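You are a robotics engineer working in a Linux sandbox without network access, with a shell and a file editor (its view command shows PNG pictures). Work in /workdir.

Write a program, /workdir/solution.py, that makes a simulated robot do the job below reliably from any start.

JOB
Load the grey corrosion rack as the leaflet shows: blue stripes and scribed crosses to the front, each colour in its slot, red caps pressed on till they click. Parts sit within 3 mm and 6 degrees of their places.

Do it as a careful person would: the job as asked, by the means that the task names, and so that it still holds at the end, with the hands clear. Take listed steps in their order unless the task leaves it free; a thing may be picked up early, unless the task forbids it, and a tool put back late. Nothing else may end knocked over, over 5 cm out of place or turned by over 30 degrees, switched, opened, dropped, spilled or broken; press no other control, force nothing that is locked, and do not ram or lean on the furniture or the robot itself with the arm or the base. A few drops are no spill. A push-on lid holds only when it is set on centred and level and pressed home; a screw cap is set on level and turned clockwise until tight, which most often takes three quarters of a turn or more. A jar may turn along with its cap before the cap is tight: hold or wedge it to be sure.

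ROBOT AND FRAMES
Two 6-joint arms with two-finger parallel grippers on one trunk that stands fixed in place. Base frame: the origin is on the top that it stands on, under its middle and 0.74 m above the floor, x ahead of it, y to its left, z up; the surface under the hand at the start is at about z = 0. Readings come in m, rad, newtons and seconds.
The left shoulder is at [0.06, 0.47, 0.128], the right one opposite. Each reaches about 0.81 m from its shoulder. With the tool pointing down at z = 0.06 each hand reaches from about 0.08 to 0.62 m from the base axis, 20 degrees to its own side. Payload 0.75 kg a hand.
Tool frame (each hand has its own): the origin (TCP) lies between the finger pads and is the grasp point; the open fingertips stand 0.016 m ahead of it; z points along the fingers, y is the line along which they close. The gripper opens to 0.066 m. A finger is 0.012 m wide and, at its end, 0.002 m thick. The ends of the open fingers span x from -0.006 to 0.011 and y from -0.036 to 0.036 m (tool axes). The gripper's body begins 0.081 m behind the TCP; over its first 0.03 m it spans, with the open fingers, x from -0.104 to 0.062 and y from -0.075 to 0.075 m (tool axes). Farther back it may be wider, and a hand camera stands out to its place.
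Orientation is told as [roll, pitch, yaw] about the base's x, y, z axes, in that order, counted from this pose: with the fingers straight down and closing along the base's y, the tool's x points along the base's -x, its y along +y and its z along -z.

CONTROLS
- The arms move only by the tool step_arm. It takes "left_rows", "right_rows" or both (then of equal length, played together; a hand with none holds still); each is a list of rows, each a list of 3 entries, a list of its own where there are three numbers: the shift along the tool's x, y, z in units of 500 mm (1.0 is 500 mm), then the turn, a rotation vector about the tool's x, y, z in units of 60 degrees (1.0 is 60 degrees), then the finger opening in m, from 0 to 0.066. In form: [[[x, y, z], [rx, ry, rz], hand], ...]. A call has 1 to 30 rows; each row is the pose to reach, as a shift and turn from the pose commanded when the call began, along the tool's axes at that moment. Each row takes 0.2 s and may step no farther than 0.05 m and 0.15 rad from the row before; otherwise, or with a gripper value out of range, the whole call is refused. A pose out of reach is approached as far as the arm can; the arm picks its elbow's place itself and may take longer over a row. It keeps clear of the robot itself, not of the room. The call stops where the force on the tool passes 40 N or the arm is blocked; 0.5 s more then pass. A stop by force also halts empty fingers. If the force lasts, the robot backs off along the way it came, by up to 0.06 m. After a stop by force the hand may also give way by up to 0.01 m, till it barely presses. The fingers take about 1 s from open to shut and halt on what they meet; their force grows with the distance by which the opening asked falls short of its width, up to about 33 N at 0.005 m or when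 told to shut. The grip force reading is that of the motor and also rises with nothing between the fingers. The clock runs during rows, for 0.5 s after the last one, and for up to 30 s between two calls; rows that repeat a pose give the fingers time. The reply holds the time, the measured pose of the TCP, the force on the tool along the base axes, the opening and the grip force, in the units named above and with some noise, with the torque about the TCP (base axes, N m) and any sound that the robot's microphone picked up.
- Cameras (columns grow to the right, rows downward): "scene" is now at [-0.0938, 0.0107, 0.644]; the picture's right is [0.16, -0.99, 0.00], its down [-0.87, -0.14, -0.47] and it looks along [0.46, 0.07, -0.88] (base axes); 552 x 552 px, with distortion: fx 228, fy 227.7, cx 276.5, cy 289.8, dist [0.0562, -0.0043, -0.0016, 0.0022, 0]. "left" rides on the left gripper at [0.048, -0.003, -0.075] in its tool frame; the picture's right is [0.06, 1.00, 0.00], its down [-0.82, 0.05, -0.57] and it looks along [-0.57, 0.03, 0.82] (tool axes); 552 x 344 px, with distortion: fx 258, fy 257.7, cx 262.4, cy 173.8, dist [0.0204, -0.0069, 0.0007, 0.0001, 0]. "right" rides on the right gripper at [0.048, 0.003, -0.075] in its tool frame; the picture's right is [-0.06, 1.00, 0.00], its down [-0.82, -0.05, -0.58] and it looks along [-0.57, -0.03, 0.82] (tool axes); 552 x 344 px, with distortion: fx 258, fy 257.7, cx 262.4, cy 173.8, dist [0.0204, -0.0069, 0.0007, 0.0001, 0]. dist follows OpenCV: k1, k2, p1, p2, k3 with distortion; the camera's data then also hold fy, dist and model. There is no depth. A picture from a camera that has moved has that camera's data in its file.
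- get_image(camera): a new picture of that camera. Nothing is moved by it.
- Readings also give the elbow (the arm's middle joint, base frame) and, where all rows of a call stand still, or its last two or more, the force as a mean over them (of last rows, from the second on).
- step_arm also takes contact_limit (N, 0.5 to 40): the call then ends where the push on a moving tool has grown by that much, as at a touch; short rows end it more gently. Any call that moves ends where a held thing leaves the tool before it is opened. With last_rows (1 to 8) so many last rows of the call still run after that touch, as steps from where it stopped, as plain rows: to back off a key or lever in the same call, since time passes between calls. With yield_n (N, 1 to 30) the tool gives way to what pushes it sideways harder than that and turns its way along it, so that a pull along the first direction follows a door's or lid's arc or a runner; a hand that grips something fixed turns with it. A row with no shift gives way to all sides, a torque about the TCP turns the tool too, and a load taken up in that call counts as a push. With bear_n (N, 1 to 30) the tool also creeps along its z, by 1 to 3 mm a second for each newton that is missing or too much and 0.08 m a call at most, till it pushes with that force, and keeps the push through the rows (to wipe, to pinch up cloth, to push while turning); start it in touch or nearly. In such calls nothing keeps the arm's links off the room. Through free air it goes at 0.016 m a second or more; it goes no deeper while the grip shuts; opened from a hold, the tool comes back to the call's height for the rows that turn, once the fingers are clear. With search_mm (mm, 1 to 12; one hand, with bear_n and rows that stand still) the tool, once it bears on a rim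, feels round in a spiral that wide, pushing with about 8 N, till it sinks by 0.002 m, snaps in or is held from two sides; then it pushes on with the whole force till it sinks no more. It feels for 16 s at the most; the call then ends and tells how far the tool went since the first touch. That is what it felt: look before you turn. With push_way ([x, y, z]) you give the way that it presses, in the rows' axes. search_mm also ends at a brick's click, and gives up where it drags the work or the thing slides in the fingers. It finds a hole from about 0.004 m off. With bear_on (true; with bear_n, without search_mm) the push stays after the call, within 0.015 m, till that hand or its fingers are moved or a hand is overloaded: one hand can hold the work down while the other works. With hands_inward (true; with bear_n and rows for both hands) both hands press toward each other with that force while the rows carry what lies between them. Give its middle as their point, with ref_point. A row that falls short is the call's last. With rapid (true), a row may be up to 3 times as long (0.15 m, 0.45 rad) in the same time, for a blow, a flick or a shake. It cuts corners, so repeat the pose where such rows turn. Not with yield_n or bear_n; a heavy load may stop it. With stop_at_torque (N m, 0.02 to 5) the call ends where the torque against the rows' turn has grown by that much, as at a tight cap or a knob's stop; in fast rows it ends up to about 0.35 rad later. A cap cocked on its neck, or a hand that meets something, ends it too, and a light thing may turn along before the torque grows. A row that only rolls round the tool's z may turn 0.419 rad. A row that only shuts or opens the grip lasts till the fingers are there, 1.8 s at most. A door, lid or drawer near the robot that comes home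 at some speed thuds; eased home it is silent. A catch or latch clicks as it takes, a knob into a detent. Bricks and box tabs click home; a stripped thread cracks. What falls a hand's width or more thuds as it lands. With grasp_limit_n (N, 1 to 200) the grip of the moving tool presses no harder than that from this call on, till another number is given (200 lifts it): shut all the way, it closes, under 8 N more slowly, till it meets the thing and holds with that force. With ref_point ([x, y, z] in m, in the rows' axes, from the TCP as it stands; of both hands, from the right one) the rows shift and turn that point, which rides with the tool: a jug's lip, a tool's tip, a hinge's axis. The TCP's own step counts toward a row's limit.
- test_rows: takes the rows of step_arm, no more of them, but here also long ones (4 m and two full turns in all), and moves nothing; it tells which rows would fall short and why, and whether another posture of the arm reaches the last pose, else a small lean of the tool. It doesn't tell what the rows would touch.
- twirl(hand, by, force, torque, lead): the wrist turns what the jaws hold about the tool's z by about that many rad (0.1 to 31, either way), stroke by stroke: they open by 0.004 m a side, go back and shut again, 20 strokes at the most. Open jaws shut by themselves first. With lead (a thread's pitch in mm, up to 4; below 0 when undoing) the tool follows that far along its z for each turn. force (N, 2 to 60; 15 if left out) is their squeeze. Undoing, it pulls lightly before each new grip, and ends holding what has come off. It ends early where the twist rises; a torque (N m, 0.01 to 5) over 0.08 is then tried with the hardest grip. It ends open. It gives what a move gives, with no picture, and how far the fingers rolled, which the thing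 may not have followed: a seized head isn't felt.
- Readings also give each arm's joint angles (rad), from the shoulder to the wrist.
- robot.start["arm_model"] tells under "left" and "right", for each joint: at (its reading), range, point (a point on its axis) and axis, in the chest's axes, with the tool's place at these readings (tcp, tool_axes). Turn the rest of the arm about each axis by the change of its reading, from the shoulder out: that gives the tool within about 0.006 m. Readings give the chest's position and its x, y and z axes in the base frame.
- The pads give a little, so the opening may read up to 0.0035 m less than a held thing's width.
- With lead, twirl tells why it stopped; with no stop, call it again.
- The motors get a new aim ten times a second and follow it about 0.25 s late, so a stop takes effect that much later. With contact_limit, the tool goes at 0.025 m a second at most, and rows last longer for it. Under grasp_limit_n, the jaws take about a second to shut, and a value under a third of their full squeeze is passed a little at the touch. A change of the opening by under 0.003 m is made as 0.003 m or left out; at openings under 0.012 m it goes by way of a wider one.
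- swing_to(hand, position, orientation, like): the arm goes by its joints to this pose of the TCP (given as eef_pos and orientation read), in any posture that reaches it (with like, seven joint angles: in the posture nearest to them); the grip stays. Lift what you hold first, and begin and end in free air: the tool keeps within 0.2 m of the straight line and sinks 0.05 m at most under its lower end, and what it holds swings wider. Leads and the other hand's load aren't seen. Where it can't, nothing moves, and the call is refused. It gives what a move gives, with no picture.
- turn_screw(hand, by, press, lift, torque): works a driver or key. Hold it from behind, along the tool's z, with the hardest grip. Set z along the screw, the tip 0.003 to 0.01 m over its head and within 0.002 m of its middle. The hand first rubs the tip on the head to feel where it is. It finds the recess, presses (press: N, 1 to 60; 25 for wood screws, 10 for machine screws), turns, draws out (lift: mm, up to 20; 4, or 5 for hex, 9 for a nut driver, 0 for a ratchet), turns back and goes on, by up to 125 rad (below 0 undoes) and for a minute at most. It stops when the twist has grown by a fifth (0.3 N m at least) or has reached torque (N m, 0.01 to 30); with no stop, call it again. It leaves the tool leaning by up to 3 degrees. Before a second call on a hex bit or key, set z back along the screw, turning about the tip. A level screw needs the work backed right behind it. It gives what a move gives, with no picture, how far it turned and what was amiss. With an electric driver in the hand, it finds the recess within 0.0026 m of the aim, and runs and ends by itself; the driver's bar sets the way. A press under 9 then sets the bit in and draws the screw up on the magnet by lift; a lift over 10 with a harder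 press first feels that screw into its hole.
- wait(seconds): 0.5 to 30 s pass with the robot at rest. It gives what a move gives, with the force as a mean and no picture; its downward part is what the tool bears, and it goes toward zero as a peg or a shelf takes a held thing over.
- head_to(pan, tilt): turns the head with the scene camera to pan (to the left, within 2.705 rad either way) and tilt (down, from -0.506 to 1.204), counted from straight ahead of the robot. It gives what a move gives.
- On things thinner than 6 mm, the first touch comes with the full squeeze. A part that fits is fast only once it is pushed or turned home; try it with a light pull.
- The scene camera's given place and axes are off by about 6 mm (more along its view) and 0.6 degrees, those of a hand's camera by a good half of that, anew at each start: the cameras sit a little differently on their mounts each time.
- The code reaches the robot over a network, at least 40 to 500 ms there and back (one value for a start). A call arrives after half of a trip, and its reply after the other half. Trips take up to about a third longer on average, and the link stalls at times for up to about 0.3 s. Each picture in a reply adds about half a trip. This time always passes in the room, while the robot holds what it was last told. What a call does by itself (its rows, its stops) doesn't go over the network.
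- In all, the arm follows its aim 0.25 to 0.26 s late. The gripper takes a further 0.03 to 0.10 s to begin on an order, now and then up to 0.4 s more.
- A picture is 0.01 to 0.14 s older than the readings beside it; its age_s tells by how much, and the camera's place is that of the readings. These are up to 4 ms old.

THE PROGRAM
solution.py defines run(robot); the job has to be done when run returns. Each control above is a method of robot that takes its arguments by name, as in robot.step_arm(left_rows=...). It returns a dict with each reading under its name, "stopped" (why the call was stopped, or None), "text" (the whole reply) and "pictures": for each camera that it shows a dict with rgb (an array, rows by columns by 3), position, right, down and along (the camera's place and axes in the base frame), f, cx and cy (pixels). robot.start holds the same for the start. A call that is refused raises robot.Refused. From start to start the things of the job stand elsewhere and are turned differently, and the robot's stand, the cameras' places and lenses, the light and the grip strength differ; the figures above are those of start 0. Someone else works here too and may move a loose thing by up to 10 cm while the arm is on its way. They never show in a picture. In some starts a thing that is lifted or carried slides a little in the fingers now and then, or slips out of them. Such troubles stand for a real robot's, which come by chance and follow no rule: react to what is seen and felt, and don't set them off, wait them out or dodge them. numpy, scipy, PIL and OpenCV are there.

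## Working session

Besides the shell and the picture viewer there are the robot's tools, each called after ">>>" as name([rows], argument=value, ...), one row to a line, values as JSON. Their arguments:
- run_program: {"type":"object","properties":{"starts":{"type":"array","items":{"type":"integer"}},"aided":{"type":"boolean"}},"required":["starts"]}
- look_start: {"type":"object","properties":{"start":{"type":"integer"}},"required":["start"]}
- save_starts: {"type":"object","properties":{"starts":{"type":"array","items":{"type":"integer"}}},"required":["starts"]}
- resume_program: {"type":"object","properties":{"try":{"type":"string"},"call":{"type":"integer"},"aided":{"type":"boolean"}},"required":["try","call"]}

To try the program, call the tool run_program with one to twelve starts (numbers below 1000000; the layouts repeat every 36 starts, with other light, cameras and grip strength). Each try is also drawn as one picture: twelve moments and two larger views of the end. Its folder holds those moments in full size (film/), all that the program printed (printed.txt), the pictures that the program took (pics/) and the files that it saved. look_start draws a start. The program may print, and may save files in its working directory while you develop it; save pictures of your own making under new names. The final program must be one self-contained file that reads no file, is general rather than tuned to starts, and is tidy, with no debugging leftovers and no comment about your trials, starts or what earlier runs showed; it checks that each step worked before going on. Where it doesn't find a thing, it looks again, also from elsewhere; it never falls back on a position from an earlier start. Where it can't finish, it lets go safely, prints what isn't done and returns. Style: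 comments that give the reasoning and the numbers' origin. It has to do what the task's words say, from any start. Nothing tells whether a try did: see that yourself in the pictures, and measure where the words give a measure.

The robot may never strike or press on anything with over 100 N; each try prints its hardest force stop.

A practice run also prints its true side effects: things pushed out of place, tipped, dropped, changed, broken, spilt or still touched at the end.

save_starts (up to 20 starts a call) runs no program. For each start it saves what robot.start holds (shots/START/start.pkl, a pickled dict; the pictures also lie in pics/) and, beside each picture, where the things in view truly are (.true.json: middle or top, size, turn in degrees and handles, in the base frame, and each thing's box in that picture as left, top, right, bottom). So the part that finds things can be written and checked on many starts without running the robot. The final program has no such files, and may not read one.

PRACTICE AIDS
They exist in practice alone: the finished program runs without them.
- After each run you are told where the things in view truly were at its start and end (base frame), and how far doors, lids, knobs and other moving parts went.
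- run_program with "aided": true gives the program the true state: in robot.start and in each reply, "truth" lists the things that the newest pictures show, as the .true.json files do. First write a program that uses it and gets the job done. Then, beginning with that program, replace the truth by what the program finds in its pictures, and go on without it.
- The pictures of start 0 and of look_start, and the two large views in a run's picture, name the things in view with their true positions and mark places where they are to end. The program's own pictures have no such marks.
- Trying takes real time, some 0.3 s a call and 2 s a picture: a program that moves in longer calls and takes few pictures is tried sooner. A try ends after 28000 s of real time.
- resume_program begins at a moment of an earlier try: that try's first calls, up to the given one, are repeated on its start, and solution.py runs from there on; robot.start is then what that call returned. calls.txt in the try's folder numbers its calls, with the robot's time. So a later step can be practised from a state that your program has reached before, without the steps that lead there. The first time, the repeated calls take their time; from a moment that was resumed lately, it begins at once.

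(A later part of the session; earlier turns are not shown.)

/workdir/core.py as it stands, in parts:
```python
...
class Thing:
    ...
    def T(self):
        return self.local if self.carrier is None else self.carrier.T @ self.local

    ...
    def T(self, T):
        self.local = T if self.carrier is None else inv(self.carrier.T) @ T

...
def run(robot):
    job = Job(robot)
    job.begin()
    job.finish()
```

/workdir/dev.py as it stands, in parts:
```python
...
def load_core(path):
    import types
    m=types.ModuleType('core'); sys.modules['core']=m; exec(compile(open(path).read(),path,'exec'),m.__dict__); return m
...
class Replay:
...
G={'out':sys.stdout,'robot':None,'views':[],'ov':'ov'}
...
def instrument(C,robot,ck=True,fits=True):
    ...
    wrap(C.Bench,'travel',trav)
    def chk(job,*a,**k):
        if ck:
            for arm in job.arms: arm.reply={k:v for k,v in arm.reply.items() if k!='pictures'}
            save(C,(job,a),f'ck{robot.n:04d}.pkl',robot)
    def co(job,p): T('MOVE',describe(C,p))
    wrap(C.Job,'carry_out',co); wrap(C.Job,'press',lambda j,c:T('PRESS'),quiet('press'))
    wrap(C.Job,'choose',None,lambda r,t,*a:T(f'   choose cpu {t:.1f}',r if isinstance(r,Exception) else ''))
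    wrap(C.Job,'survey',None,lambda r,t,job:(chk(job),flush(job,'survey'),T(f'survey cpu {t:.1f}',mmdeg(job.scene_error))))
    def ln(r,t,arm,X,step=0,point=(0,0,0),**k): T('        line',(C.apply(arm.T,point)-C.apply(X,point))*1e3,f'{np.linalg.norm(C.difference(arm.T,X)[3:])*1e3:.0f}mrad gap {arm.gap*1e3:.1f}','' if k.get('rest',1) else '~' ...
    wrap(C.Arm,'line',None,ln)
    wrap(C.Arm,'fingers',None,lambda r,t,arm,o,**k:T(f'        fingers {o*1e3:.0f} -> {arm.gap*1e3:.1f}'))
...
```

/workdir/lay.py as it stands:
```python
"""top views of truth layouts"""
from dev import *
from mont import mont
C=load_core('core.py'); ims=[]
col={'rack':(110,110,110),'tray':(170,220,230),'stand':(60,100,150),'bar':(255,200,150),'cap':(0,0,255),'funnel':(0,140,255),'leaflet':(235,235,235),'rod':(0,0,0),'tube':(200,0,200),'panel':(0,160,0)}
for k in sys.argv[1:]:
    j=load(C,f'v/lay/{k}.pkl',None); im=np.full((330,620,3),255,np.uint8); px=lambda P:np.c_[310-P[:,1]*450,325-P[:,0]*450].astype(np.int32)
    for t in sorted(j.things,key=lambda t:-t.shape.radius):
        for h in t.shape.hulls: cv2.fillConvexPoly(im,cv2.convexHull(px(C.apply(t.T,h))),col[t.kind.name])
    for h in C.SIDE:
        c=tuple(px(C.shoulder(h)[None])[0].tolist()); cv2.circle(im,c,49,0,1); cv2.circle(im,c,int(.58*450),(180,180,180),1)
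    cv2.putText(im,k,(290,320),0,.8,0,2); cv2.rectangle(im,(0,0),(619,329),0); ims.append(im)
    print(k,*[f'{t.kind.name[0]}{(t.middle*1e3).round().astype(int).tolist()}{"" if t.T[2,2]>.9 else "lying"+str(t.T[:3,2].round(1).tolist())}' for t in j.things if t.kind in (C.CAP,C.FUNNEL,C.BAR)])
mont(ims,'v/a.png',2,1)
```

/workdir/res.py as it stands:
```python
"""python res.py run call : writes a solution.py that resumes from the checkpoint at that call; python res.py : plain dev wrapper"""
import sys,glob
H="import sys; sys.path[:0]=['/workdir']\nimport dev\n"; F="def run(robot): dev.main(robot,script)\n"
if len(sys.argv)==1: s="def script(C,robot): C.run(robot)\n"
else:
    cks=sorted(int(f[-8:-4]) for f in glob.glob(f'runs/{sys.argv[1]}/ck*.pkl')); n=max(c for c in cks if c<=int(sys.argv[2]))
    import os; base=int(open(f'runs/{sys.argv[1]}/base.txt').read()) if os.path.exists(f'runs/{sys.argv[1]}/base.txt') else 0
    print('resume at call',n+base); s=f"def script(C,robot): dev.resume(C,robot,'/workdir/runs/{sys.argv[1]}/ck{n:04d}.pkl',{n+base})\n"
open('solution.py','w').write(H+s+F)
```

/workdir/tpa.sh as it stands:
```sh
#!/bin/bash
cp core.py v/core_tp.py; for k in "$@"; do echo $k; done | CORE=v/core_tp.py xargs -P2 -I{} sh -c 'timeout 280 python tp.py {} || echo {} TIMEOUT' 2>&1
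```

```bash
cd /workdir && sed -i "s/wrap(C.Job,'survey',None,lambda r,t,job:/wrap(C.Job,'survey',None,lambda r,t,job,*a:/" dev.py && cat > smoke.py <<'E'
"""replay a run with the present code and instrumentation till it diverges"""
from dev import *
d=os.path.abspath('runs/'+sys.argv[1]); C=load_core('/workdir/core.py'); os.makedirs('/tmp/smoke',exist_ok=True); os.chdir('/tmp/smoke')
r=Replay(d); G['out']=open('trace.txt','w'); instrument(C,r); C.print=lambda *a:T('PRINT',*a)
try: C.run(r)
except End as e: print('END',e)
E
python smoke.py 019_start6; tail -3 /tmp/smoke/trace.txt | cut -c1-200; for k in 4 5 6 7 8 9 10 11; do grep -c "inspect funnel -> True" runs/019_start$k/trace.txt; done | tr '\n' ' '
```

```text
END 61 wanted step_arm None
  60  125       fit tube 1v 0.62 [ 0.7  1.4  0.   0.   0.  -0. ]
  60  125    inspect funnel -> True cpu 0.8
  60  125 survey cpu 18.4 [ 3.1  4.7  4.7  0.1  0.1 -0.4]
1 2 2 2 2 2 2 2 
```

```bash
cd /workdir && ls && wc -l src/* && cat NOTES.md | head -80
```

```text
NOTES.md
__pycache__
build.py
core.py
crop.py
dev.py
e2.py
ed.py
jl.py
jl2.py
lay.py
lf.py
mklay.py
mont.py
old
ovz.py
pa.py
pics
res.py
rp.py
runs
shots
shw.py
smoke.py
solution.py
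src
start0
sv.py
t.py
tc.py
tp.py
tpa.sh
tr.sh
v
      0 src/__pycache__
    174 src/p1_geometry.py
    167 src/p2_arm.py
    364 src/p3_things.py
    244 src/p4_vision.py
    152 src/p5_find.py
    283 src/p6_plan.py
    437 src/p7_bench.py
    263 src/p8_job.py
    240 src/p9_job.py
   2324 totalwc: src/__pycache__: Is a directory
```

```bash
cd /workdir && cat src/p1* src/p2*
```

```text
from collections import Counter, namedtuple
from copy import copy
from itertools import product

import cv2
import numpy as np
from scipy.spatial.transform import Rotation

MM = 0.001
DEG = np.pi / 180
UP = np.array([0.0, 0.0, 1.0])


class Trouble(Exception):
    """A step did not come out as intended; whoever catches this decides what to try next."""


# ----------------------------------------------------------------------------------------------
# Poses (4 x 4 matrices)
# ----------------------------------------------------------------------------------------------

def rot_x(a):
    c, s = np.cos(a), np.sin(a)
    return np.array([[1, 0, 0], [0, c, -s], [0, s, c]])


def rot_y(a):
    c, s = np.cos(a), np.sin(a)
    return np.array([[c, 0, s], [0, 1, 0], [-s, 0, c]])


def rot_z(a):
    c, s = np.cos(a), np.sin(a)
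    return np.array([[c, -s, 0], [s, c, 0], [0, 0, 1]])


def rot_of(vector):
    return cv2.Rodrigues(np.array(vector, float))[0]


def vector_of(R):
    return Rotation.from_matrix(R).as_rotvec()


def pose(R=np.eye(3), p=(0, 0, 0)):
    T = np.eye(4)
    T[:3, :3], T[:3, 3] = R, p
    return T


def at(x=0.0, y=0.0, z=0.0, yaw=0.0):
    return pose(rot_z(yaw), (x, y, z))


def inv(T):
    return pose(T[:3, :3].T, -T[:3, :3].T @ T[:3, 3])


def apply(T, points):
    return np.asarray(points) @ T[:3, :3].T + T[:3, 3]


def shifted(T, step):
    """T moved by a step that is given in the base frame."""
    return pose(T[:3, :3], T[:3, 3] + step)


def nudged(T, x):
    """T moved by x = (shift, rotation vector), both in T's own axes."""
    return T @ pose(rot_of(x[3:6]), x[:3])


def difference(A, B):
    """The x for which nudged(A, x) is B."""
    E = inv(A) @ B
    return np.r_[E[:3, 3], vector_of(E[:3, :3])]


def exceeds(x, shift, turn):
    """Is this difference of poses more than so many mm or degrees?"""
    return np.linalg.norm(x[:3]) > shift * MM or np.linalg.norm(x[3:]) > turn * DEG


def yaw_of(T):
    return np.arctan2(-T[0, 1], T[1, 1])


def heading(v):
    return np.arctan2(v[1], v[0])


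def unit(v):
    return np.asarray(v) / (np.linalg.norm(v) + 1e-12)


def angle(u, v):
    return np.arccos(np.clip(unit(u) @ unit(v), -1, 1))


# ----------------------------------------------------------------------------------------------
# The arms' kinematics. Lengths and ranges are those of robot.start["arm_model"]. Of the seven
# joint readings the third never moves; the signs below make both arms follow the same formulas.
# ----------------------------------------------------------------------------------------------

SIDE = {"left": 1, "right": -1}
JOINT_SIGN = {"left": np.array([-1, 1, 1, -1, 1, -1]), "right": np.ones(6)}
JOINT_LOW = np.array([-3.054, -1.815, 0.035, -3.054, -1.833, -3.054])
JOINT_HIGH = np.array([3.054, 1.222, 3.107, 3.054, 2.199, 3.054])
UPPER_ARM = np.array([0.06, 0.0, 0.3])
FOREARM, WRIST_TO_TCP = 0.3, 0.1998
FINGERS_DOWN = np.diag([-1.0, 1.0, -1.0])


def shoulder(hand):
    return np.array([0.06, 0.47 * SIDE[hand], 0.128])


def chain(hand, q):
    """The TCP's pose, and a point and the axis of each joint."""
    base = shoulder(hand)
    R1 = rot_z(q[0])
    R2 = R1 @ rot_y(q[1])
    R3 = R2 @ rot_y(q[2])
    R5 = R3 @ rot_z(q[3]) @ rot_y(q[4])
    elbow = base + R2 @ UPPER_ARM
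    wrist = elbow + R3[:, 2] * FOREARM
    tcp = pose(R5 @ rot_z(q[5]), wrist + R5[:, 2] * WRIST_TO_TCP)
    return (tcp, np.array([base, base, elbow, wrist, wrist, wrist]),
            np.array([UP, R2[:, 1], R3[:, 1], R3[:, 2], R5[:, 1], R5[:, 2]]))


def forward(hand, q):
    return chain(hand, q)[0]


def jacobian(hand, q):
    tcp, points, axes = chain(hand, q)
    return np.vstack([np.cross(axes, tcp[:3, 3] - points).T, axes.T])


def postures(hand, T):
    """The two elbow-up joint sets (wrist bent either way) that reach T, limits not checked."""
    wrist = T[:3, 3] - T[:3, 2] * WRIST_TO_TCP - shoulder(hand)
    out, upper = np.hypot(wrist[0], wrist[1]), np.linalg.norm(UPPER_ARM)
    cosine = (wrist @ wrist - upper ** 2 - FOREARM ** 2) / (2 * upper * FOREARM)
    if abs(cosine) > 1:
        return []
    bend, crank = np.arccos(cosine), np.arctan2(UPPER_ARM[0], UPPER_ARM[2])
    q1 = np.arctan2(wrist[1], wrist[0])
    q2 = (np.arctan2(out, wrist[2]) - crank
          - np.arctan2(FOREARM * np.sin(bend), upper + FOREARM * cosine))
    M = (rot_z(q1) @ rot_y(q2 + bend + crank)).T @ T[:3, :3]
    return [np.array([q1, q2, bend + crank, np.arctan2(s * M[1, 2], s * M[0, 2]),
                      s * np.arccos(np.clip(M[2, 2], -1, 1)),
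                      np.arctan2(s * M[2, 1], -s * M[2, 0])]) for s in (1, -1)]


def tool_pose(p, yaw=0.0, tilt=0.0, spin=0.0):
    """Fingers down, then tilted to point towards the direction yaw, then spun about themselves."""
    return pose(rot_z(yaw) @ rot_y(-tilt) @ FINGERS_DOWN @ rot_z(spin), p)


def gravity_torque(hand, q, load=0.0):
    """Torque on each joint from a load (kg) and the links (masses published for this arm type)."""
    tcp, points, axes = chain(hand, q)
    base, elbow, wrist = points[0], points[2], points[3]
    links = [(0.79, base + 0.68 * (elbow - base)), (0.32, elbow + 0.35 * (wrist - elbow)),
             (0.41, elbow + 0.84 * (wrist - elbow)), (0.115, wrist + 0.047 * tcp[:3, 2]),
             (0.85, wrist + 0.125 * tcp[:3, 2] - 0.017 * tcp[:3, 0]), (load, tcp[:3, 3])]
    torque = np.zeros(6)
    for n, (mass, centre) in enumerate(links, 2):
        lever = centre - points[:n]
        torque[:n] += 9.81 * mass * (lever[:, 0] * axes[:n, 1] - lever[:, 1] * axes[:n, 0])
    return torque
from p1_geometry import *


# ----------------------------------------------------------------------------------------------
# Moving one arm precisely in spite of its soft joints
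# ----------------------------------------------------------------------------------------------

# Each joint behaves like a spring with dry friction: it rests below its aim in proportion to the
# gravity torque, and trails it by a fixed band in the direction in which it last turned. The
# figures (rad per N m, rad) come from comparing aims with joint readings.
SAG = np.array([0, 2.25, 1.7, 0, 4, 0]) * 1e-3
BAND = np.array([2, 4, 6.5, 3, 3.5, 3]) * 1e-3
BAND_PER_TORQUE = np.array([0, 1.1, 0, 0, 0, 0]) * 1e-3
STIFFNESS = np.array([43, 265, 227, 10.45, 37.1, 10.4])       # N m per rad
WIDE_OPEN = 0.066


class Arm:
    def __init__(self, robot, hand):
        self.robot, self.hand = robot, hand
        # Calibration: joint offsets, joint flex per N m, camera mount error, shift of the base.
        self.errors = np.zeros(21)
        self.held, self.grasp, self.load, self.clicked = None, None, 0.0, False
        self.trim = np.zeros((2, 6))        # what this arm's sag and bands differ by from the above
        self.read(robot.start)
        self.aim, self.opening, self.anchored = self.q.copy(), WIDE_OPEN, False

    def read(self, reply):
        """Take in the readings. The TCP's pose has more digits than the joints, so use both."""
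        get = lambda name: np.array(reply[f"{self.hand}_{name}"], float)
        q = get("joint angles")[[0, 1, 3, 4, 5, 6]] * JOINT_SIGN[self.hand]
        R = Rotation.from_euler("xyz", get("orientation")).as_matrix() @ FINGERS_DOWN
        T = forward(self.hand, q)
        weight = 1 / np.repeat([1e-4, 4e-4], 3)
        miss = np.r_[get("eef_pos") - T[:3, 3], vector_of(R @ T[:3, :3].T)] * weight
        J = jacobian(self.hand, q) * weight[:, None]
        self.q = q + np.linalg.solve(J.T @ J + np.eye(6) / 5e-4 ** 2, J.T @ miss)
        self.T, self.gap, self.reply = self.true_pose(self.q), float(get("opening")), reply
        self.clicked |= any(word in str(reply.get("heard")) for word in ("snap", "click"))

    def true_pose(self, q, errors=None):
        """Where the TCP truly is at these joint readings."""
        e = self.errors if errors is None else errors
        flex = e[6:12] * gravity_torque(self.hand, q, self.load)
        return shifted(forward(self.hand, q + e[:6] + flex), e[18:21])

    def solutions(self, T, margin=0.08):
        """Joint readings at which the TCP truly is at T."""
        e = self.errors
        found = [q - e[:6] for q in postures(self.hand, shifted(T, -e[18:21]))]
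        return [q - e[6:12] * gravity_torque(self.hand, q, self.load) for q in found
                if np.all(q > JOINT_LOW + margin) and np.all(q < JOINT_HIGH - margin)]

    def solve(self, T, near):
        found = [q for q in self.solutions(T, 0.02) if np.abs(q - near).max() < 1.0]
        if not found:
            raise Trouble(f"the {self.hand} arm cannot reach that far")
        return min(found, key=lambda q: np.abs(q - near).sum())

    def lag(self, q):
        """Where the joints rest relative to their aim, and the friction band round that."""
        torque = gravity_torque(self.hand, q)
        extra = (gravity_torque(self.hand, q, self.load) - torque) / STIFFNESS
        return self.trim + [SAG * torque + extra, BAND + BAND_PER_TORQUE * np.abs(torque)]

    def take(self, reply, aim):
        self.read(reply)
        self.aim, self.anchored = aim, not reply["stopped"]
        if reply["stopped"]:
            self.aim = self.q - self.lag(self.q)[0]
            raise Trouble(f"the {self.hand} arm was stopped: {reply['stopped']}")

    def send(self, aims, opening=None, **options):
        """Take the motors through the given aims. A row may go 0.05 m and 0.15 rad."""
        def rows_between(a, b):
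            if not exceeds(difference(forward(self.hand, a), forward(self.hand, b)), 48, 8.3):
                return [b]
            return rows_between(a, (a + b) / 2) + rows_between((a + b) / 2, b)

        aims = [q for pair in zip([self.aim] + aims, aims) for q in rows_between(*pair)]
        self.opening = self.opening if opening is None else opening
        for k in range(0, len(aims), 30):
            start, part = forward(self.hand, self.aim), aims[k:k + 30]
            steps = [difference(start, forward(self.hand, q)) for q in part]
            rows = [[list(x[:3] / 0.5), list(x[3:] / (60 * DEG)), float(self.opening)] for x in steps]
            self.take(self.robot.step_arm(**{self.hand + "_rows": rows}, **options), part[-1])

    def follow(self, path, rest=True, learn=False):
        """Lead each joint along the path by its friction band. To rest, the aims then go back to
        the middle of the bands, where the joints do not creep on. What a move through free air
        misses by can serve to trim sag and bands."""
        before, lead, aims = self.q, np.zeros(6), []
        for q in path:
            sag, band = self.lag(q)
            lead, before = np.clip(lead + (q - before) / 0.0015, -1, 1), q
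            aims.append(q - sag + band * lead)
        self.send(aims + [aims[-1], aims[-1], path[-1] - sag] * rest)
        if learn:
            miss = np.clip(self.q - path[-1], -0.006, 0.006)
            self.trim = np.clip(self.trim + 0.2 * miss * [np.abs(lead), -lead], [-1.5 * BAND, -0.5 * BAND], 1.5 * BAND)

    def line(self, T, step=0.012, point=(0, 0, 0), **options):
        """Straight to T, in steps of at most `step` a row that shorten towards the end.
        Shoulder and elbow jump rather than turn by less than 3 or 4 mrad; so they then stay as
        they are, and the wrist brings `point` (tool axes) over its place instead."""
        x = difference(self.T, T)
        rows = int(max(np.linalg.norm(x[:3]) / step, np.linalg.norm(x[3:]) / 0.08) * 1.4) + 1
        path = [self.q]
        for s in np.arange(1, rows + 1) / rows:
            path.append(self.solve(nudged(self.T, x * (1 - (1 - s) ** 1.4)), path[-1]))
        path = np.array(path[1:])
        still = np.abs(path - self.q).max(0) < (0, 0.003, 0.004, 0, 0, 0)
        if still.any():
            J = jacobian(self.hand, self.q)
            J[:3] += np.cross(J[3:].T, self.T[:3, :3] @ point).T
            J /= np.array([0.3 * MM, 0.3 * MM, 2 * MM, 0.01, 0.01, 0.01])[:, None]
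            left_out = (path - self.q)[:, still]
            path[:, ~still] += np.linalg.lstsq(J[:, ~still], J[:, still] @ left_out.T, rcond=0.01)[0].T
            path[:, still] -= left_out
        self.follow(path, **options)

    def settle(self, T, points, tolerance, slack):
        """Go to T, and again till these points (tool axes) are over their places. A height that
        is within the slack is kept, so that the coarse shoulder need not move once more."""
        rise = 0.0
        for attempt in range(5):
            self.line(shifted(T, UP * rise), point=np.mean(points, 0), learn=True)
            miss = apply(self.T, points) - apply(T, points)
            level = abs(miss[:, 2].mean()) < slack
            if level and np.hypot(*miss.T[:2]).max() < tolerance * (1 + attempt / 4):
                break
            rise = miss[:, 2].mean() * level

    def glide(self, corners):
        """Through free air, straight in joint space from each of the postures to the next."""
        path = [self.q]
        for a, b in zip([self.q] + corners, corners):
            poses = [forward(self.hand, q) for q in np.linspace(a, b, 6)]
            steps = np.array([difference(*pair) for pair in zip(poses, poses[1:])]).reshape(-1, 2, 3)
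            # The lead over friction takes up some of the way that a row may go.
            rows = int(5 * (np.linalg.norm(steps, axis=2) / (0.038, 0.125)).max()) + 1
            shares = (np.arange(rows + 1) + 0.5) / rows if rows > 2 else np.arange(1, rows + 1) / rows
            path += [a + (b - a) * share for share in shares.clip(0, 1)]
        self.follow(path[1:], rest=False)
        if np.linalg.norm(self.T[:3, 3] - self.true_pose(path[-1])[:3, 3]) > 0.008:
            self.anchor(self.solve(self.true_pose(path[-1]), self.q))

    def anchor(self, q):
        """Rows count from the pose last commanded, which is unknown at the start and after a stop.
        A swing to a posture close by makes it known."""
        aim = q - self.lag(q)[0]
        T = forward(self.hand, aim)
        self.take(self.robot.swing_to(
            hand=self.hand, position=list(T[:3, 3]),
            orientation=list(Rotation.from_matrix(T[:3, :3] @ FINGERS_DOWN).as_euler("xyz")),
            like=list(np.insert(aim * JOINT_SIGN[self.hand], 2, 0.0))), aim)

    def fingers(self, opening, **options):
        self.send([self.aim] * 2, opening, **options)

    def grips(self, width):
        """The pads give, so the opening reads about 1 mm less than the width of what they hold."""
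        return abs(self.gap + 0.7 * MM - width) < 2.5 * MM and self.gap > 0.5 * MM

    def relax(self):
        """Aim at where the arm is, so that it neither presses nor springs when it lets go."""
        self.send([self.q - self.lag(self.q)[0]])
```

```bash
cd /workdir && cat src/p3*
```

```text
from p2_arm import *


# ----------------------------------------------------------------------------------------------
# Models of the things. All sizes were measured in close-up pictures and are written in mm.
# A thing's frame: z up from its foot, x to its rear, y to its left.
# ----------------------------------------------------------------------------------------------

class Shape:
    """Boxes and upright cones, with points sampled along the edges that show in a picture."""

    def __init__(self, step=3):
        self.step = step
        self.points, self.tangents = np.zeros((0, 3)), np.zeros((0, 3))
        self.boxes, self.cones = [], []

    def _add(self, points, tangents):
        self.points = np.vstack([self.points, points * MM])
        self.tangents = np.vstack([self.tangents, tangents])
        return self

    def line(self, a, b):
        a, b = np.array(a, float), np.array(b, float)
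        n = max(1, round(np.linalg.norm(b - a) / self.step))
        return self._add(a + (np.arange(n)[:, None] + 0.5) / n * (b - a), [unit(b - a)] * n)

    def rectangle(self, x0, x1, y0, y1, z):
        corners = [(x0, y0, z), (x1, y0, z), (x1, y1, z), (x0, y1, z)]
        for k in range(4):
            self.line(corners[k - 1], corners[k])
        return self

    def ring(self, x, y, z, r):
        a = np.linspace(0, 2 * np.pi, int(np.clip(2.5 * r, 10, 48)), endpoint=False)
        c, s = np.cos(a), np.sin(a)
        return self._add(np.c_[x + r * c, y + r * s, z + 0 * a], np.c_[-s, c, 0 * a])

    def box(self, x0, x1, y0, y1, z0, z1, edges=True):
        self.boxes.append(np.array([[x0, y0, z0], [x1, y1, z1]]) * MM)
        if edges:
            self.rectangle(x0, x1, y0, y1, z0).rectangle(x0, x1, y0, y1, z1)
            for x in (x0, x1):
                for y in (y0, y1):
                    self.line((x, y, z0), (x, y, z1))
        return self

    def cone(self, x, y, z0, r0, z1, r1=None):
        self.cones.append(np.array([x, y, z0, r0, z1, r0 if r1 is None else r1]) * MM)
        return self

    def socket(self, x, y, z0, z1, outer, inner):
        self.cone(x, y, z0, outer, z1).ring(x, y, z0, outer)
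        return self.ring(x, y, z1, outer).ring(x, y, z1, inner)

    def finish(self):
        """Work out the corner points of each solid, and a ball round them all."""
        a = np.linspace(0, 2 * np.pi, 16, endpoint=False)
        self.hulls = [np.array(np.meshgrid(*box.T)).reshape(3, -1).T for box in self.boxes]
        for x, y, z0, r0, z1, r1 in self.cones:
            self.hulls.append(np.vstack([np.c_[x + r * np.cos(a), y + r * np.sin(a), z + 0 * a]
                                         for r, z in ((r0, z0), (r1, z1))]))
        self.corners = np.vstack(self.hulls)
        self.middle = (self.corners.min(0) + self.corners.max(0)) / 2
        self.radius = np.linalg.norm(self.corners - self.middle, axis=1).max()
        return self

    def surface(self, step):
        """Points spread over the faces, at most `step` apart."""
        spread = lambda a, b: np.linspace(a, b, int(np.ceil(abs(b - a) / step)) + 1)
        found = []
        for low, high in self.boxes:
            grid = np.array(list(product(*map(spread, low, high))))
            found.append(grid[((grid == low) | (grid == high)).any(1)])
        for x, y, z0, r0, z1, r1 in self.cones:
            for z in spread(z0, z1):
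                r = np.interp(z, (z0, z1), (r0, r1))
                a = spread(0, 2 * np.pi * r)[1:] / r
                found.append(np.c_[x + r * np.cos(a), y + r * np.sin(a), z + 0 * a])
        return np.vstack(found)

    def edges(self, eye):
        """The fixed edges and the cones' outlines as seen from eye."""
        points, tangents = [self.points], [self.tangents]
        for x, y, z0, r0, z1, r1 in self.cones:
            way = eye[:2] - (x, y)
            cosine = (r0 + (r1 - r0) * (eye[2] - z0) / (z1 - z0)) / (np.hypot(*way) + 1e-9)
            n = round((z1 - z0) / (3 * MM))
            if abs(cosine) < 1 and n > 0:
                for a in np.arctan2(way[1], way[0]) + np.arccos(cosine) * np.array([1, -1]):
                    low = np.array([x + r0 * np.cos(a), y + r0 * np.sin(a), z0])
                    high = np.array([x + r1 * np.cos(a), y + r1 * np.sin(a), z1])
                    points.append(low + (np.arange(n)[:, None] + 0.5) / n * (high - low))
                    tangents.append([unit(high - low)] * n)
        return np.vstack(points), np.vstack(tangents)

    def hides(self, points, eye, skin=0.3 * MM):
        """Which points lie behind a solid. The skin lets a solid's own edges show."""
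        ray = eye - points
        ray[np.abs(ray) < 1e-9] = 1e-9
        hidden = np.zeros(len(points), bool)
        for low, high in self.boxes:
            a, b = (low + skin - points) / ray, (high - skin - points) / ray
            hidden |= np.minimum(a, b).max(1).clip(0) < np.maximum(a, b).min(1).clip(None, 1)
        for x, y, z0, r0, z1, r1 in self.cones:
            a, b = (z0 + skin - points[:, 2]) / ray[:, 2], (z1 - skin - points[:, 2]) / ray[:, 2]
            t0, t1 = np.minimum(a, b).clip(0), np.maximum(a, b).clip(None, 1)
            slope, off = (r1 - r0) / (z1 - z0), points[:, :2] - (x, y)
            r, dr = r0 - skin + slope * (points[:, 2] - z0), slope * ray[:, 2]
            A, B = (ray[:, :2] ** 2).sum(1) - dr * dr, (off * ray[:, :2]).sum(1) - r * dr
            t = np.array([t0, t1, np.clip(-B / (A + 1e-15), t0, t1)])
            hidden |= (t0 < t1) & (((A * t + 2 * B) * t).min(0) + (off ** 2).sum(1) < r * r)
        return hidden

    def distance(self, points):
        """Distance of each point from the nearest solid, below 0 inside."""
        beyond = [np.maximum(low - points, points - high) for low, high in self.boxes]
        for x, y, z0, r0, z1, r1 in self.cones:
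            z, slope = points[:, 2], (r1 - r0) / (z1 - z0)
            out = np.hypot(points[:, 0] - x, points[:, 1] - y) - r0 - slope * (z.clip(z0, z1) - z0)
            beyond.append(np.stack([out / np.hypot(1, slope), z0 - z, z - z1], 1))
        beyond = np.array(beyond)
        return (np.sqrt((beyond.clip(0) ** 2).sum(2)) + beyond.max(2).clip(None, 0)).min(0)


RACK_TOP, TRAY_TOP = 23, 10
ROD_SEATS = [(70.2, 35), (70.2, -35)]
TUBE_SEATS = [(70.2, 112), (70.2, -112)]
REAR_BAR_X, FRONT_BAR_X, PEG_Y = -5.8, -71.8, 127
SLOT_Y = [90, 30, -30, -90]                                    # from the left, on bars and stand
TRAY_TUBES = [(82, 48), (82, -48)]
TRAY_FUNNELS = [(0, 48), (0, -48)]
TRAY_RODS = [(-80, -25), (-80, -74.5)]
STAND_ROWS = [32, -32]


def rack_shape():
    shape = Shape(5).box(-104.8, 104.8, -155, 155, 0, RACK_TOP - 1, edges=False)
    shape.rectangle(-104.8, 104.8, -155, 155, RACK_TOP - 0.8)       # middle of the 2 mm chamfer
    for x in (REAR_BAR_X, FRONT_BAR_X):
        for y in (PEG_Y, -PEG_Y):
            shape.cone(x, y, RACK_TOP, 4, 48.8).cone(x, y, 48.8, 4, 51.8, 2.7)
            shape.ring(x, y, RACK_TOP + 0.3, 4).ring(x, y, 51.8, 2.7)
    for x, y in ROD_SEATS:
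        shape.socket(x, y, RACK_TOP + 0.3, 48.7, 11.35, 6.4)
    for x, y in TUBE_SEATS:
        shape.socket(x, y, RACK_TOP + 0.3, 50.8, 17.2, 12.4)
    return shape


def tray_shape():
    shape = Shape(5).box(-114, 114, -99, 99, 0, TRAY_TOP, edges=False)
    shape.rectangle(-114, 114, -99, 99, TRAY_TOP)
    for x, y in TRAY_TUBES:
        shape.socket(x, y, TRAY_TOP, 24.6, 18, 14)
    for x, y in TRAY_RODS:
        shape.socket(x, y, TRAY_TOP, 27.4, 11.5, 8.2)
    for x, y in TRAY_FUNNELS:
        shape.socket(x, y, TRAY_TOP, 35, 10, 5.2)
    return shape


def stand_shape():
    shape = Shape(6).box(-50, 50, -124, 124, 0, 8)
    for x in STAND_ROWS:
        shape.box(x - 15.5, x + 15.5, -124, 124, 8, 30)
    return shape


def bar_shape():
    shape = Shape(4).box(-14.6, 15.4, -138, 138, 0, 22, edges=False)
    shape.rectangle(-14.6, 15.4, -138, 138, 22).ring(0, PEG_Y, 22, 4.5).ring(0, -PEG_Y, 22, 4.5)
    for y in SLOT_Y:
        shape.rectangle(-0.6, 5.0, y - 26, y + 26, 22)
    return shape


def panel_shape():
    """The cross on the front is 28 mm wide and 38 mm high; each of its lines has two edges."""
    shape = Shape().box(-1, 1, -25, 25, 0, 75)
    for way, edge in product((1, -1), (1.3, -1.3)):
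        shape.line((-1, edge - 14 * way, 27.3), (-1, edge + 14 * way, 65.7))
    return shape


def rod_shape():
    shape = Shape().cone(0, 0, 0, 5, 1.2, 6).cone(0, 0, 1.2, 6, 81).cone(0, 0, 81, 4, 94)
    return shape.ring(0, 0, 0.6, 5.6).ring(0, 0, 80.5, 6).ring(0, 0, 81, 4).ring(0, 0, 93.6, 3.7)


def cap_shape():
    shape = Shape().cone(0, 0, 0, 7.4, 16.5).cone(0, 0, 16.5, 7.4, 20, 4.8)
    return shape.ring(0, 0, 0, 7.4).ring(0, 0, 0, 4.6).ring(0, 0, 16.5, 7.4).ring(0, 0, 20, 4.8)


def tube_shape():
    shape = Shape().cone(0, 0, 0, 11, 1.2, 12).cone(0, 0, 1.2, 12, 100)
    return shape.ring(0, 0, 0.6, 11.6).ring(0, 0, 100, 12).ring(0, 0, 100, 9.6)


def funnel_shape():
    shape = Shape().cone(0, 0, 0, 4, 30).cone(0, 0, 30, 4, 62, 27).cone(0, 0, 62, 27, 72)
    return shape.ring(0, 0, 0, 4).ring(0, 0, 62, 27).ring(0, 0, 72, 27).ring(0, 0, 72, 25)


def leaflet_shape():
    return Shape(10).box(0, 8, -208, 208, 0, 315, edges=False).line((0, -208, 0), (0, 208, 0)) \
        .line((0, -208, 0), (0, -208, 315)).line((0, 208, 0), (0, 208, 315)) \
        .line((0, -208, 315), (0, 208, 315))


STANDING = np.eye(4)


def lying(tilt, height):
    """Resting pose of a thing that has fallen over towards +x; its foot is at that height."""
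    return pose(rot_y(tilt * DEG), (0, 0, height * MM))


class Kind:
    def __init__(self, name, shape, colour, rests=(STANDING,), turned=False, swivel=180):
        self.name, self.shape, self.colour = name, shape.finish(), colour
        self.rests = rests          # the poses in which it can rest on a flat top
        self.skin = shape.surface(max(shape.radius / 14, 7 * MM))
        self.turned = turned        # the same all round its z axis
        self.swivel = swivel        # how far it may be turned from facing the robot, degrees


RACK = Kind("rack", rack_shape(), "grey", swivel=45)
TRAY = Kind("tray", tray_shape(), "cream", swivel=80)
STAND = Kind("stand", stand_shape(), "wood or panel", swivel=80)
LEAFLET = Kind("leaflet", leaflet_shape(), "white", [lying(30, 7)], swivel=45)
BAR = Kind("bar", bar_shape(), "white")
ROD = Kind("rod", rod_shape(), None, [STANDING, lying(90, 6)], turned=True)
CAP = Kind("cap", cap_shape(), "red", [STANDING, lying(90, 7.4)], turned=True)
TUBE = Kind("tube", tube_shape(), None, [STANDING, lying(90, 12)], turned=True)
FUNNEL = Kind("funnel", funnel_shape(), "orange", [STANDING, lying(69.6, 3.75)], turned=True)
PANEL = Kind("panel", panel_shape(), "panel", [lying(90, 1), lying(-90, 1)])


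class Thing:
    """A thing rests on the table, or moves with its carrier: another thing, or an arm."""

    def __init__(self, kind, T, carrier=None, colour=None):
        self.kind, self.shape, self.colour = kind, kind.shape, colour or kind.colour
        self.carrier, self.local = carrier, T
        self.seat = None
        self.doubt = 0.0            # how far its place may be off
        self.askew = False          # in its seat, but not home
        self.clicked = False
        self.failures = []          # arm, grasp and seat of each move of it that went wrong

    @property
    def T(self):
        return self.local if self.carrier is None else self.carrier.T @ self.local

    @T.setter
    def T(self, T):
        self.local = T if self.carrier is None else inv(self.carrier.T) @ T

    @property
    def middle(self):
        return apply(self.T, self.shape.middle)

    def put(self, T, carrier=None, seat=None):
        self.carrier, self.seat, self.askew = carrier, seat, False
        self.T = T

    def __str__(self):
        return f"{self.colour} panel" if self.kind is PANEL else self.kind.name


# A pose of a thing relative to its carrier, how deep it is stuck in there, and a cost for using it.
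Place = namedtuple("Place", "local depth cost", defaults=[0.0])


class Seat:
    """Where a thing of some kind belongs. It is let go at one of the entries and ends at `home`."""

    def __init__(self, kind, carrier, local, depth, colour=None, entries=None):
        self.kind, self.carrier, self.colour = kind, carrier, colour or kind.colour
        self.home = Place(local, depth * MM)
        self.entries = entries or [self.home]

    def pose(self, local=None):
        base = STANDING if self.carrier is None else self.carrier.T
        return base @ (self.home.local if local is None else local)


def socket(kind, carrier, xy, floor, rim):
    return Seat(kind, carrier, at(xy[0] * MM, xy[1] * MM, floor * MM), rim - floor)


def cap_seat(rod):
    """The cap slides 12 mm down the rod's tip freely; the last millimetre is the click."""
    return Seat(CAP, rod, at(z=81 * MM), 13, entries=[Place(at(z=82 * MM), 12 * MM)])


def funnel_seat(tube):
    """The cone is as wide as the tube's bore 37.8 mm above the end of the spout."""
    return Seat(FUNNEL, tube, at(z=62.2 * MM), 37.8)


def slot(bar, y, colour):
    """A panel rests 17 mm deep in its slot and leans back by 21 degrees. One that leans less goes
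    in only part of the way and slides home when it is let go; this gives the hand more room."""
    def leaning(lean, depth):
        return pose(rot_y(lean * DEG), (2.2 * MM, y * MM, 22 * MM)) @ at(z=-depth * MM)
    entries = [Place(leaning(lean, depth), depth * MM, cost)
               for lean, depth, cost in ((17, 15, 0), (9, 9, 0.7), (0, 5.2, 1.5))]
    return Seat(PANEL, bar, leaning(21.3, 16.9), 16.9, colour, entries)


# The robot's own parts, measured by looking at one hand with the other's camera.
# Cross-sections of a finger in the tool frame: z, x from, x to, inner and outer face (from the pad).
FINGER = np.array([(16, -1.5, 8.5, 0, 2), (0, -7, 13, 0, 8.5), (-20, -16, 16.5, 2.5, 20),
                   (-42, -26, 27, 4, 25), (-55, -25, 24, 4, 25), (-72, -18, 18, 4, 25)])
PAD_MIDDLE_X, FINGERTIP_Z = 3.5 * MM, 16 * MM


def finger_shape(side):
    shape, levels = Shape(), [16, 13, 9, 4, -2, -8, -14, -21, -28, -35, -56, -72]
    for high, low in zip(levels, levels[1:]):
        x0, x1, y0, y1 = (np.interp((high + low) / 2, FINGER[::-1, 0], c) for c in FINGER[::-1, 1:].T)
        shape.box(x0, x1, *sorted((side * y0, side * y1)), low, high, edges=False)
    return shape


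def hand_shape():
    shape = Shape().cone(0, 0, -235, 40, -130)                  # wrist
    for box in ((-18, 18, -75, 75, -95, -72),                   # rail
                (-35, 20, -30, 30, -130, -95),                  # motor
                (-104, -35, -22, 22, -137, -97),                # unused camera on its bracket
                (20, 62, -22, 22, -92, -72)):                   # the hand's camera
        shape.box(*box, edges=False)
    return shape


def mount_shape():
    """The arms' bases and the head's pole."""
    shape = Shape().cone(40, 0, 0, 60, 100).box(-150, 50, -30, 30, 100, 350, edges=False)
    for y in (470, -470):
        shape.cone(60, y, 0, 110, 25).cone(60, y, 25, 75, 165)
    return shape


FINGERS = {side: Kind("finger", finger_shape(side), "black") for side in (1, -1)}
HAND = Kind("hand", hand_shape(), "black")
FOREARM_LINK = Kind("forearm", Shape().cone(0, 0, -30, 35, 300), "black")
UPPER_LINK = Kind("upper arm", Shape().cone(30, 0, 0, 55, 300), "black")
MOUNTS = Kind("mounts", mount_shape(), "black")


def arm_parts(arm, q, gap):
    """The kind and pose of each part of the arm, from the fingers back."""
    T = arm.true_pose(q)
    points, turn = chain(arm.hand, q)[1], rot_z(q[0])
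    return [(FINGERS[side], T @ at(y=side * gap / 2)) for side in FINGERS] + [
        (HAND, T), (FOREARM_LINK, pose(turn @ rot_y(q[1] + q[2]), points[2])),
        (UPPER_LINK, pose(turn @ rot_y(q[1]), points[0]))]


def body(arm, q=None):
    """The arm as a list of things, to stand in the other arm's way or view."""
    return [Thing(kind, T) for kind, T in arm_parts(arm, arm.q if q is None else q, arm.gap)]
```

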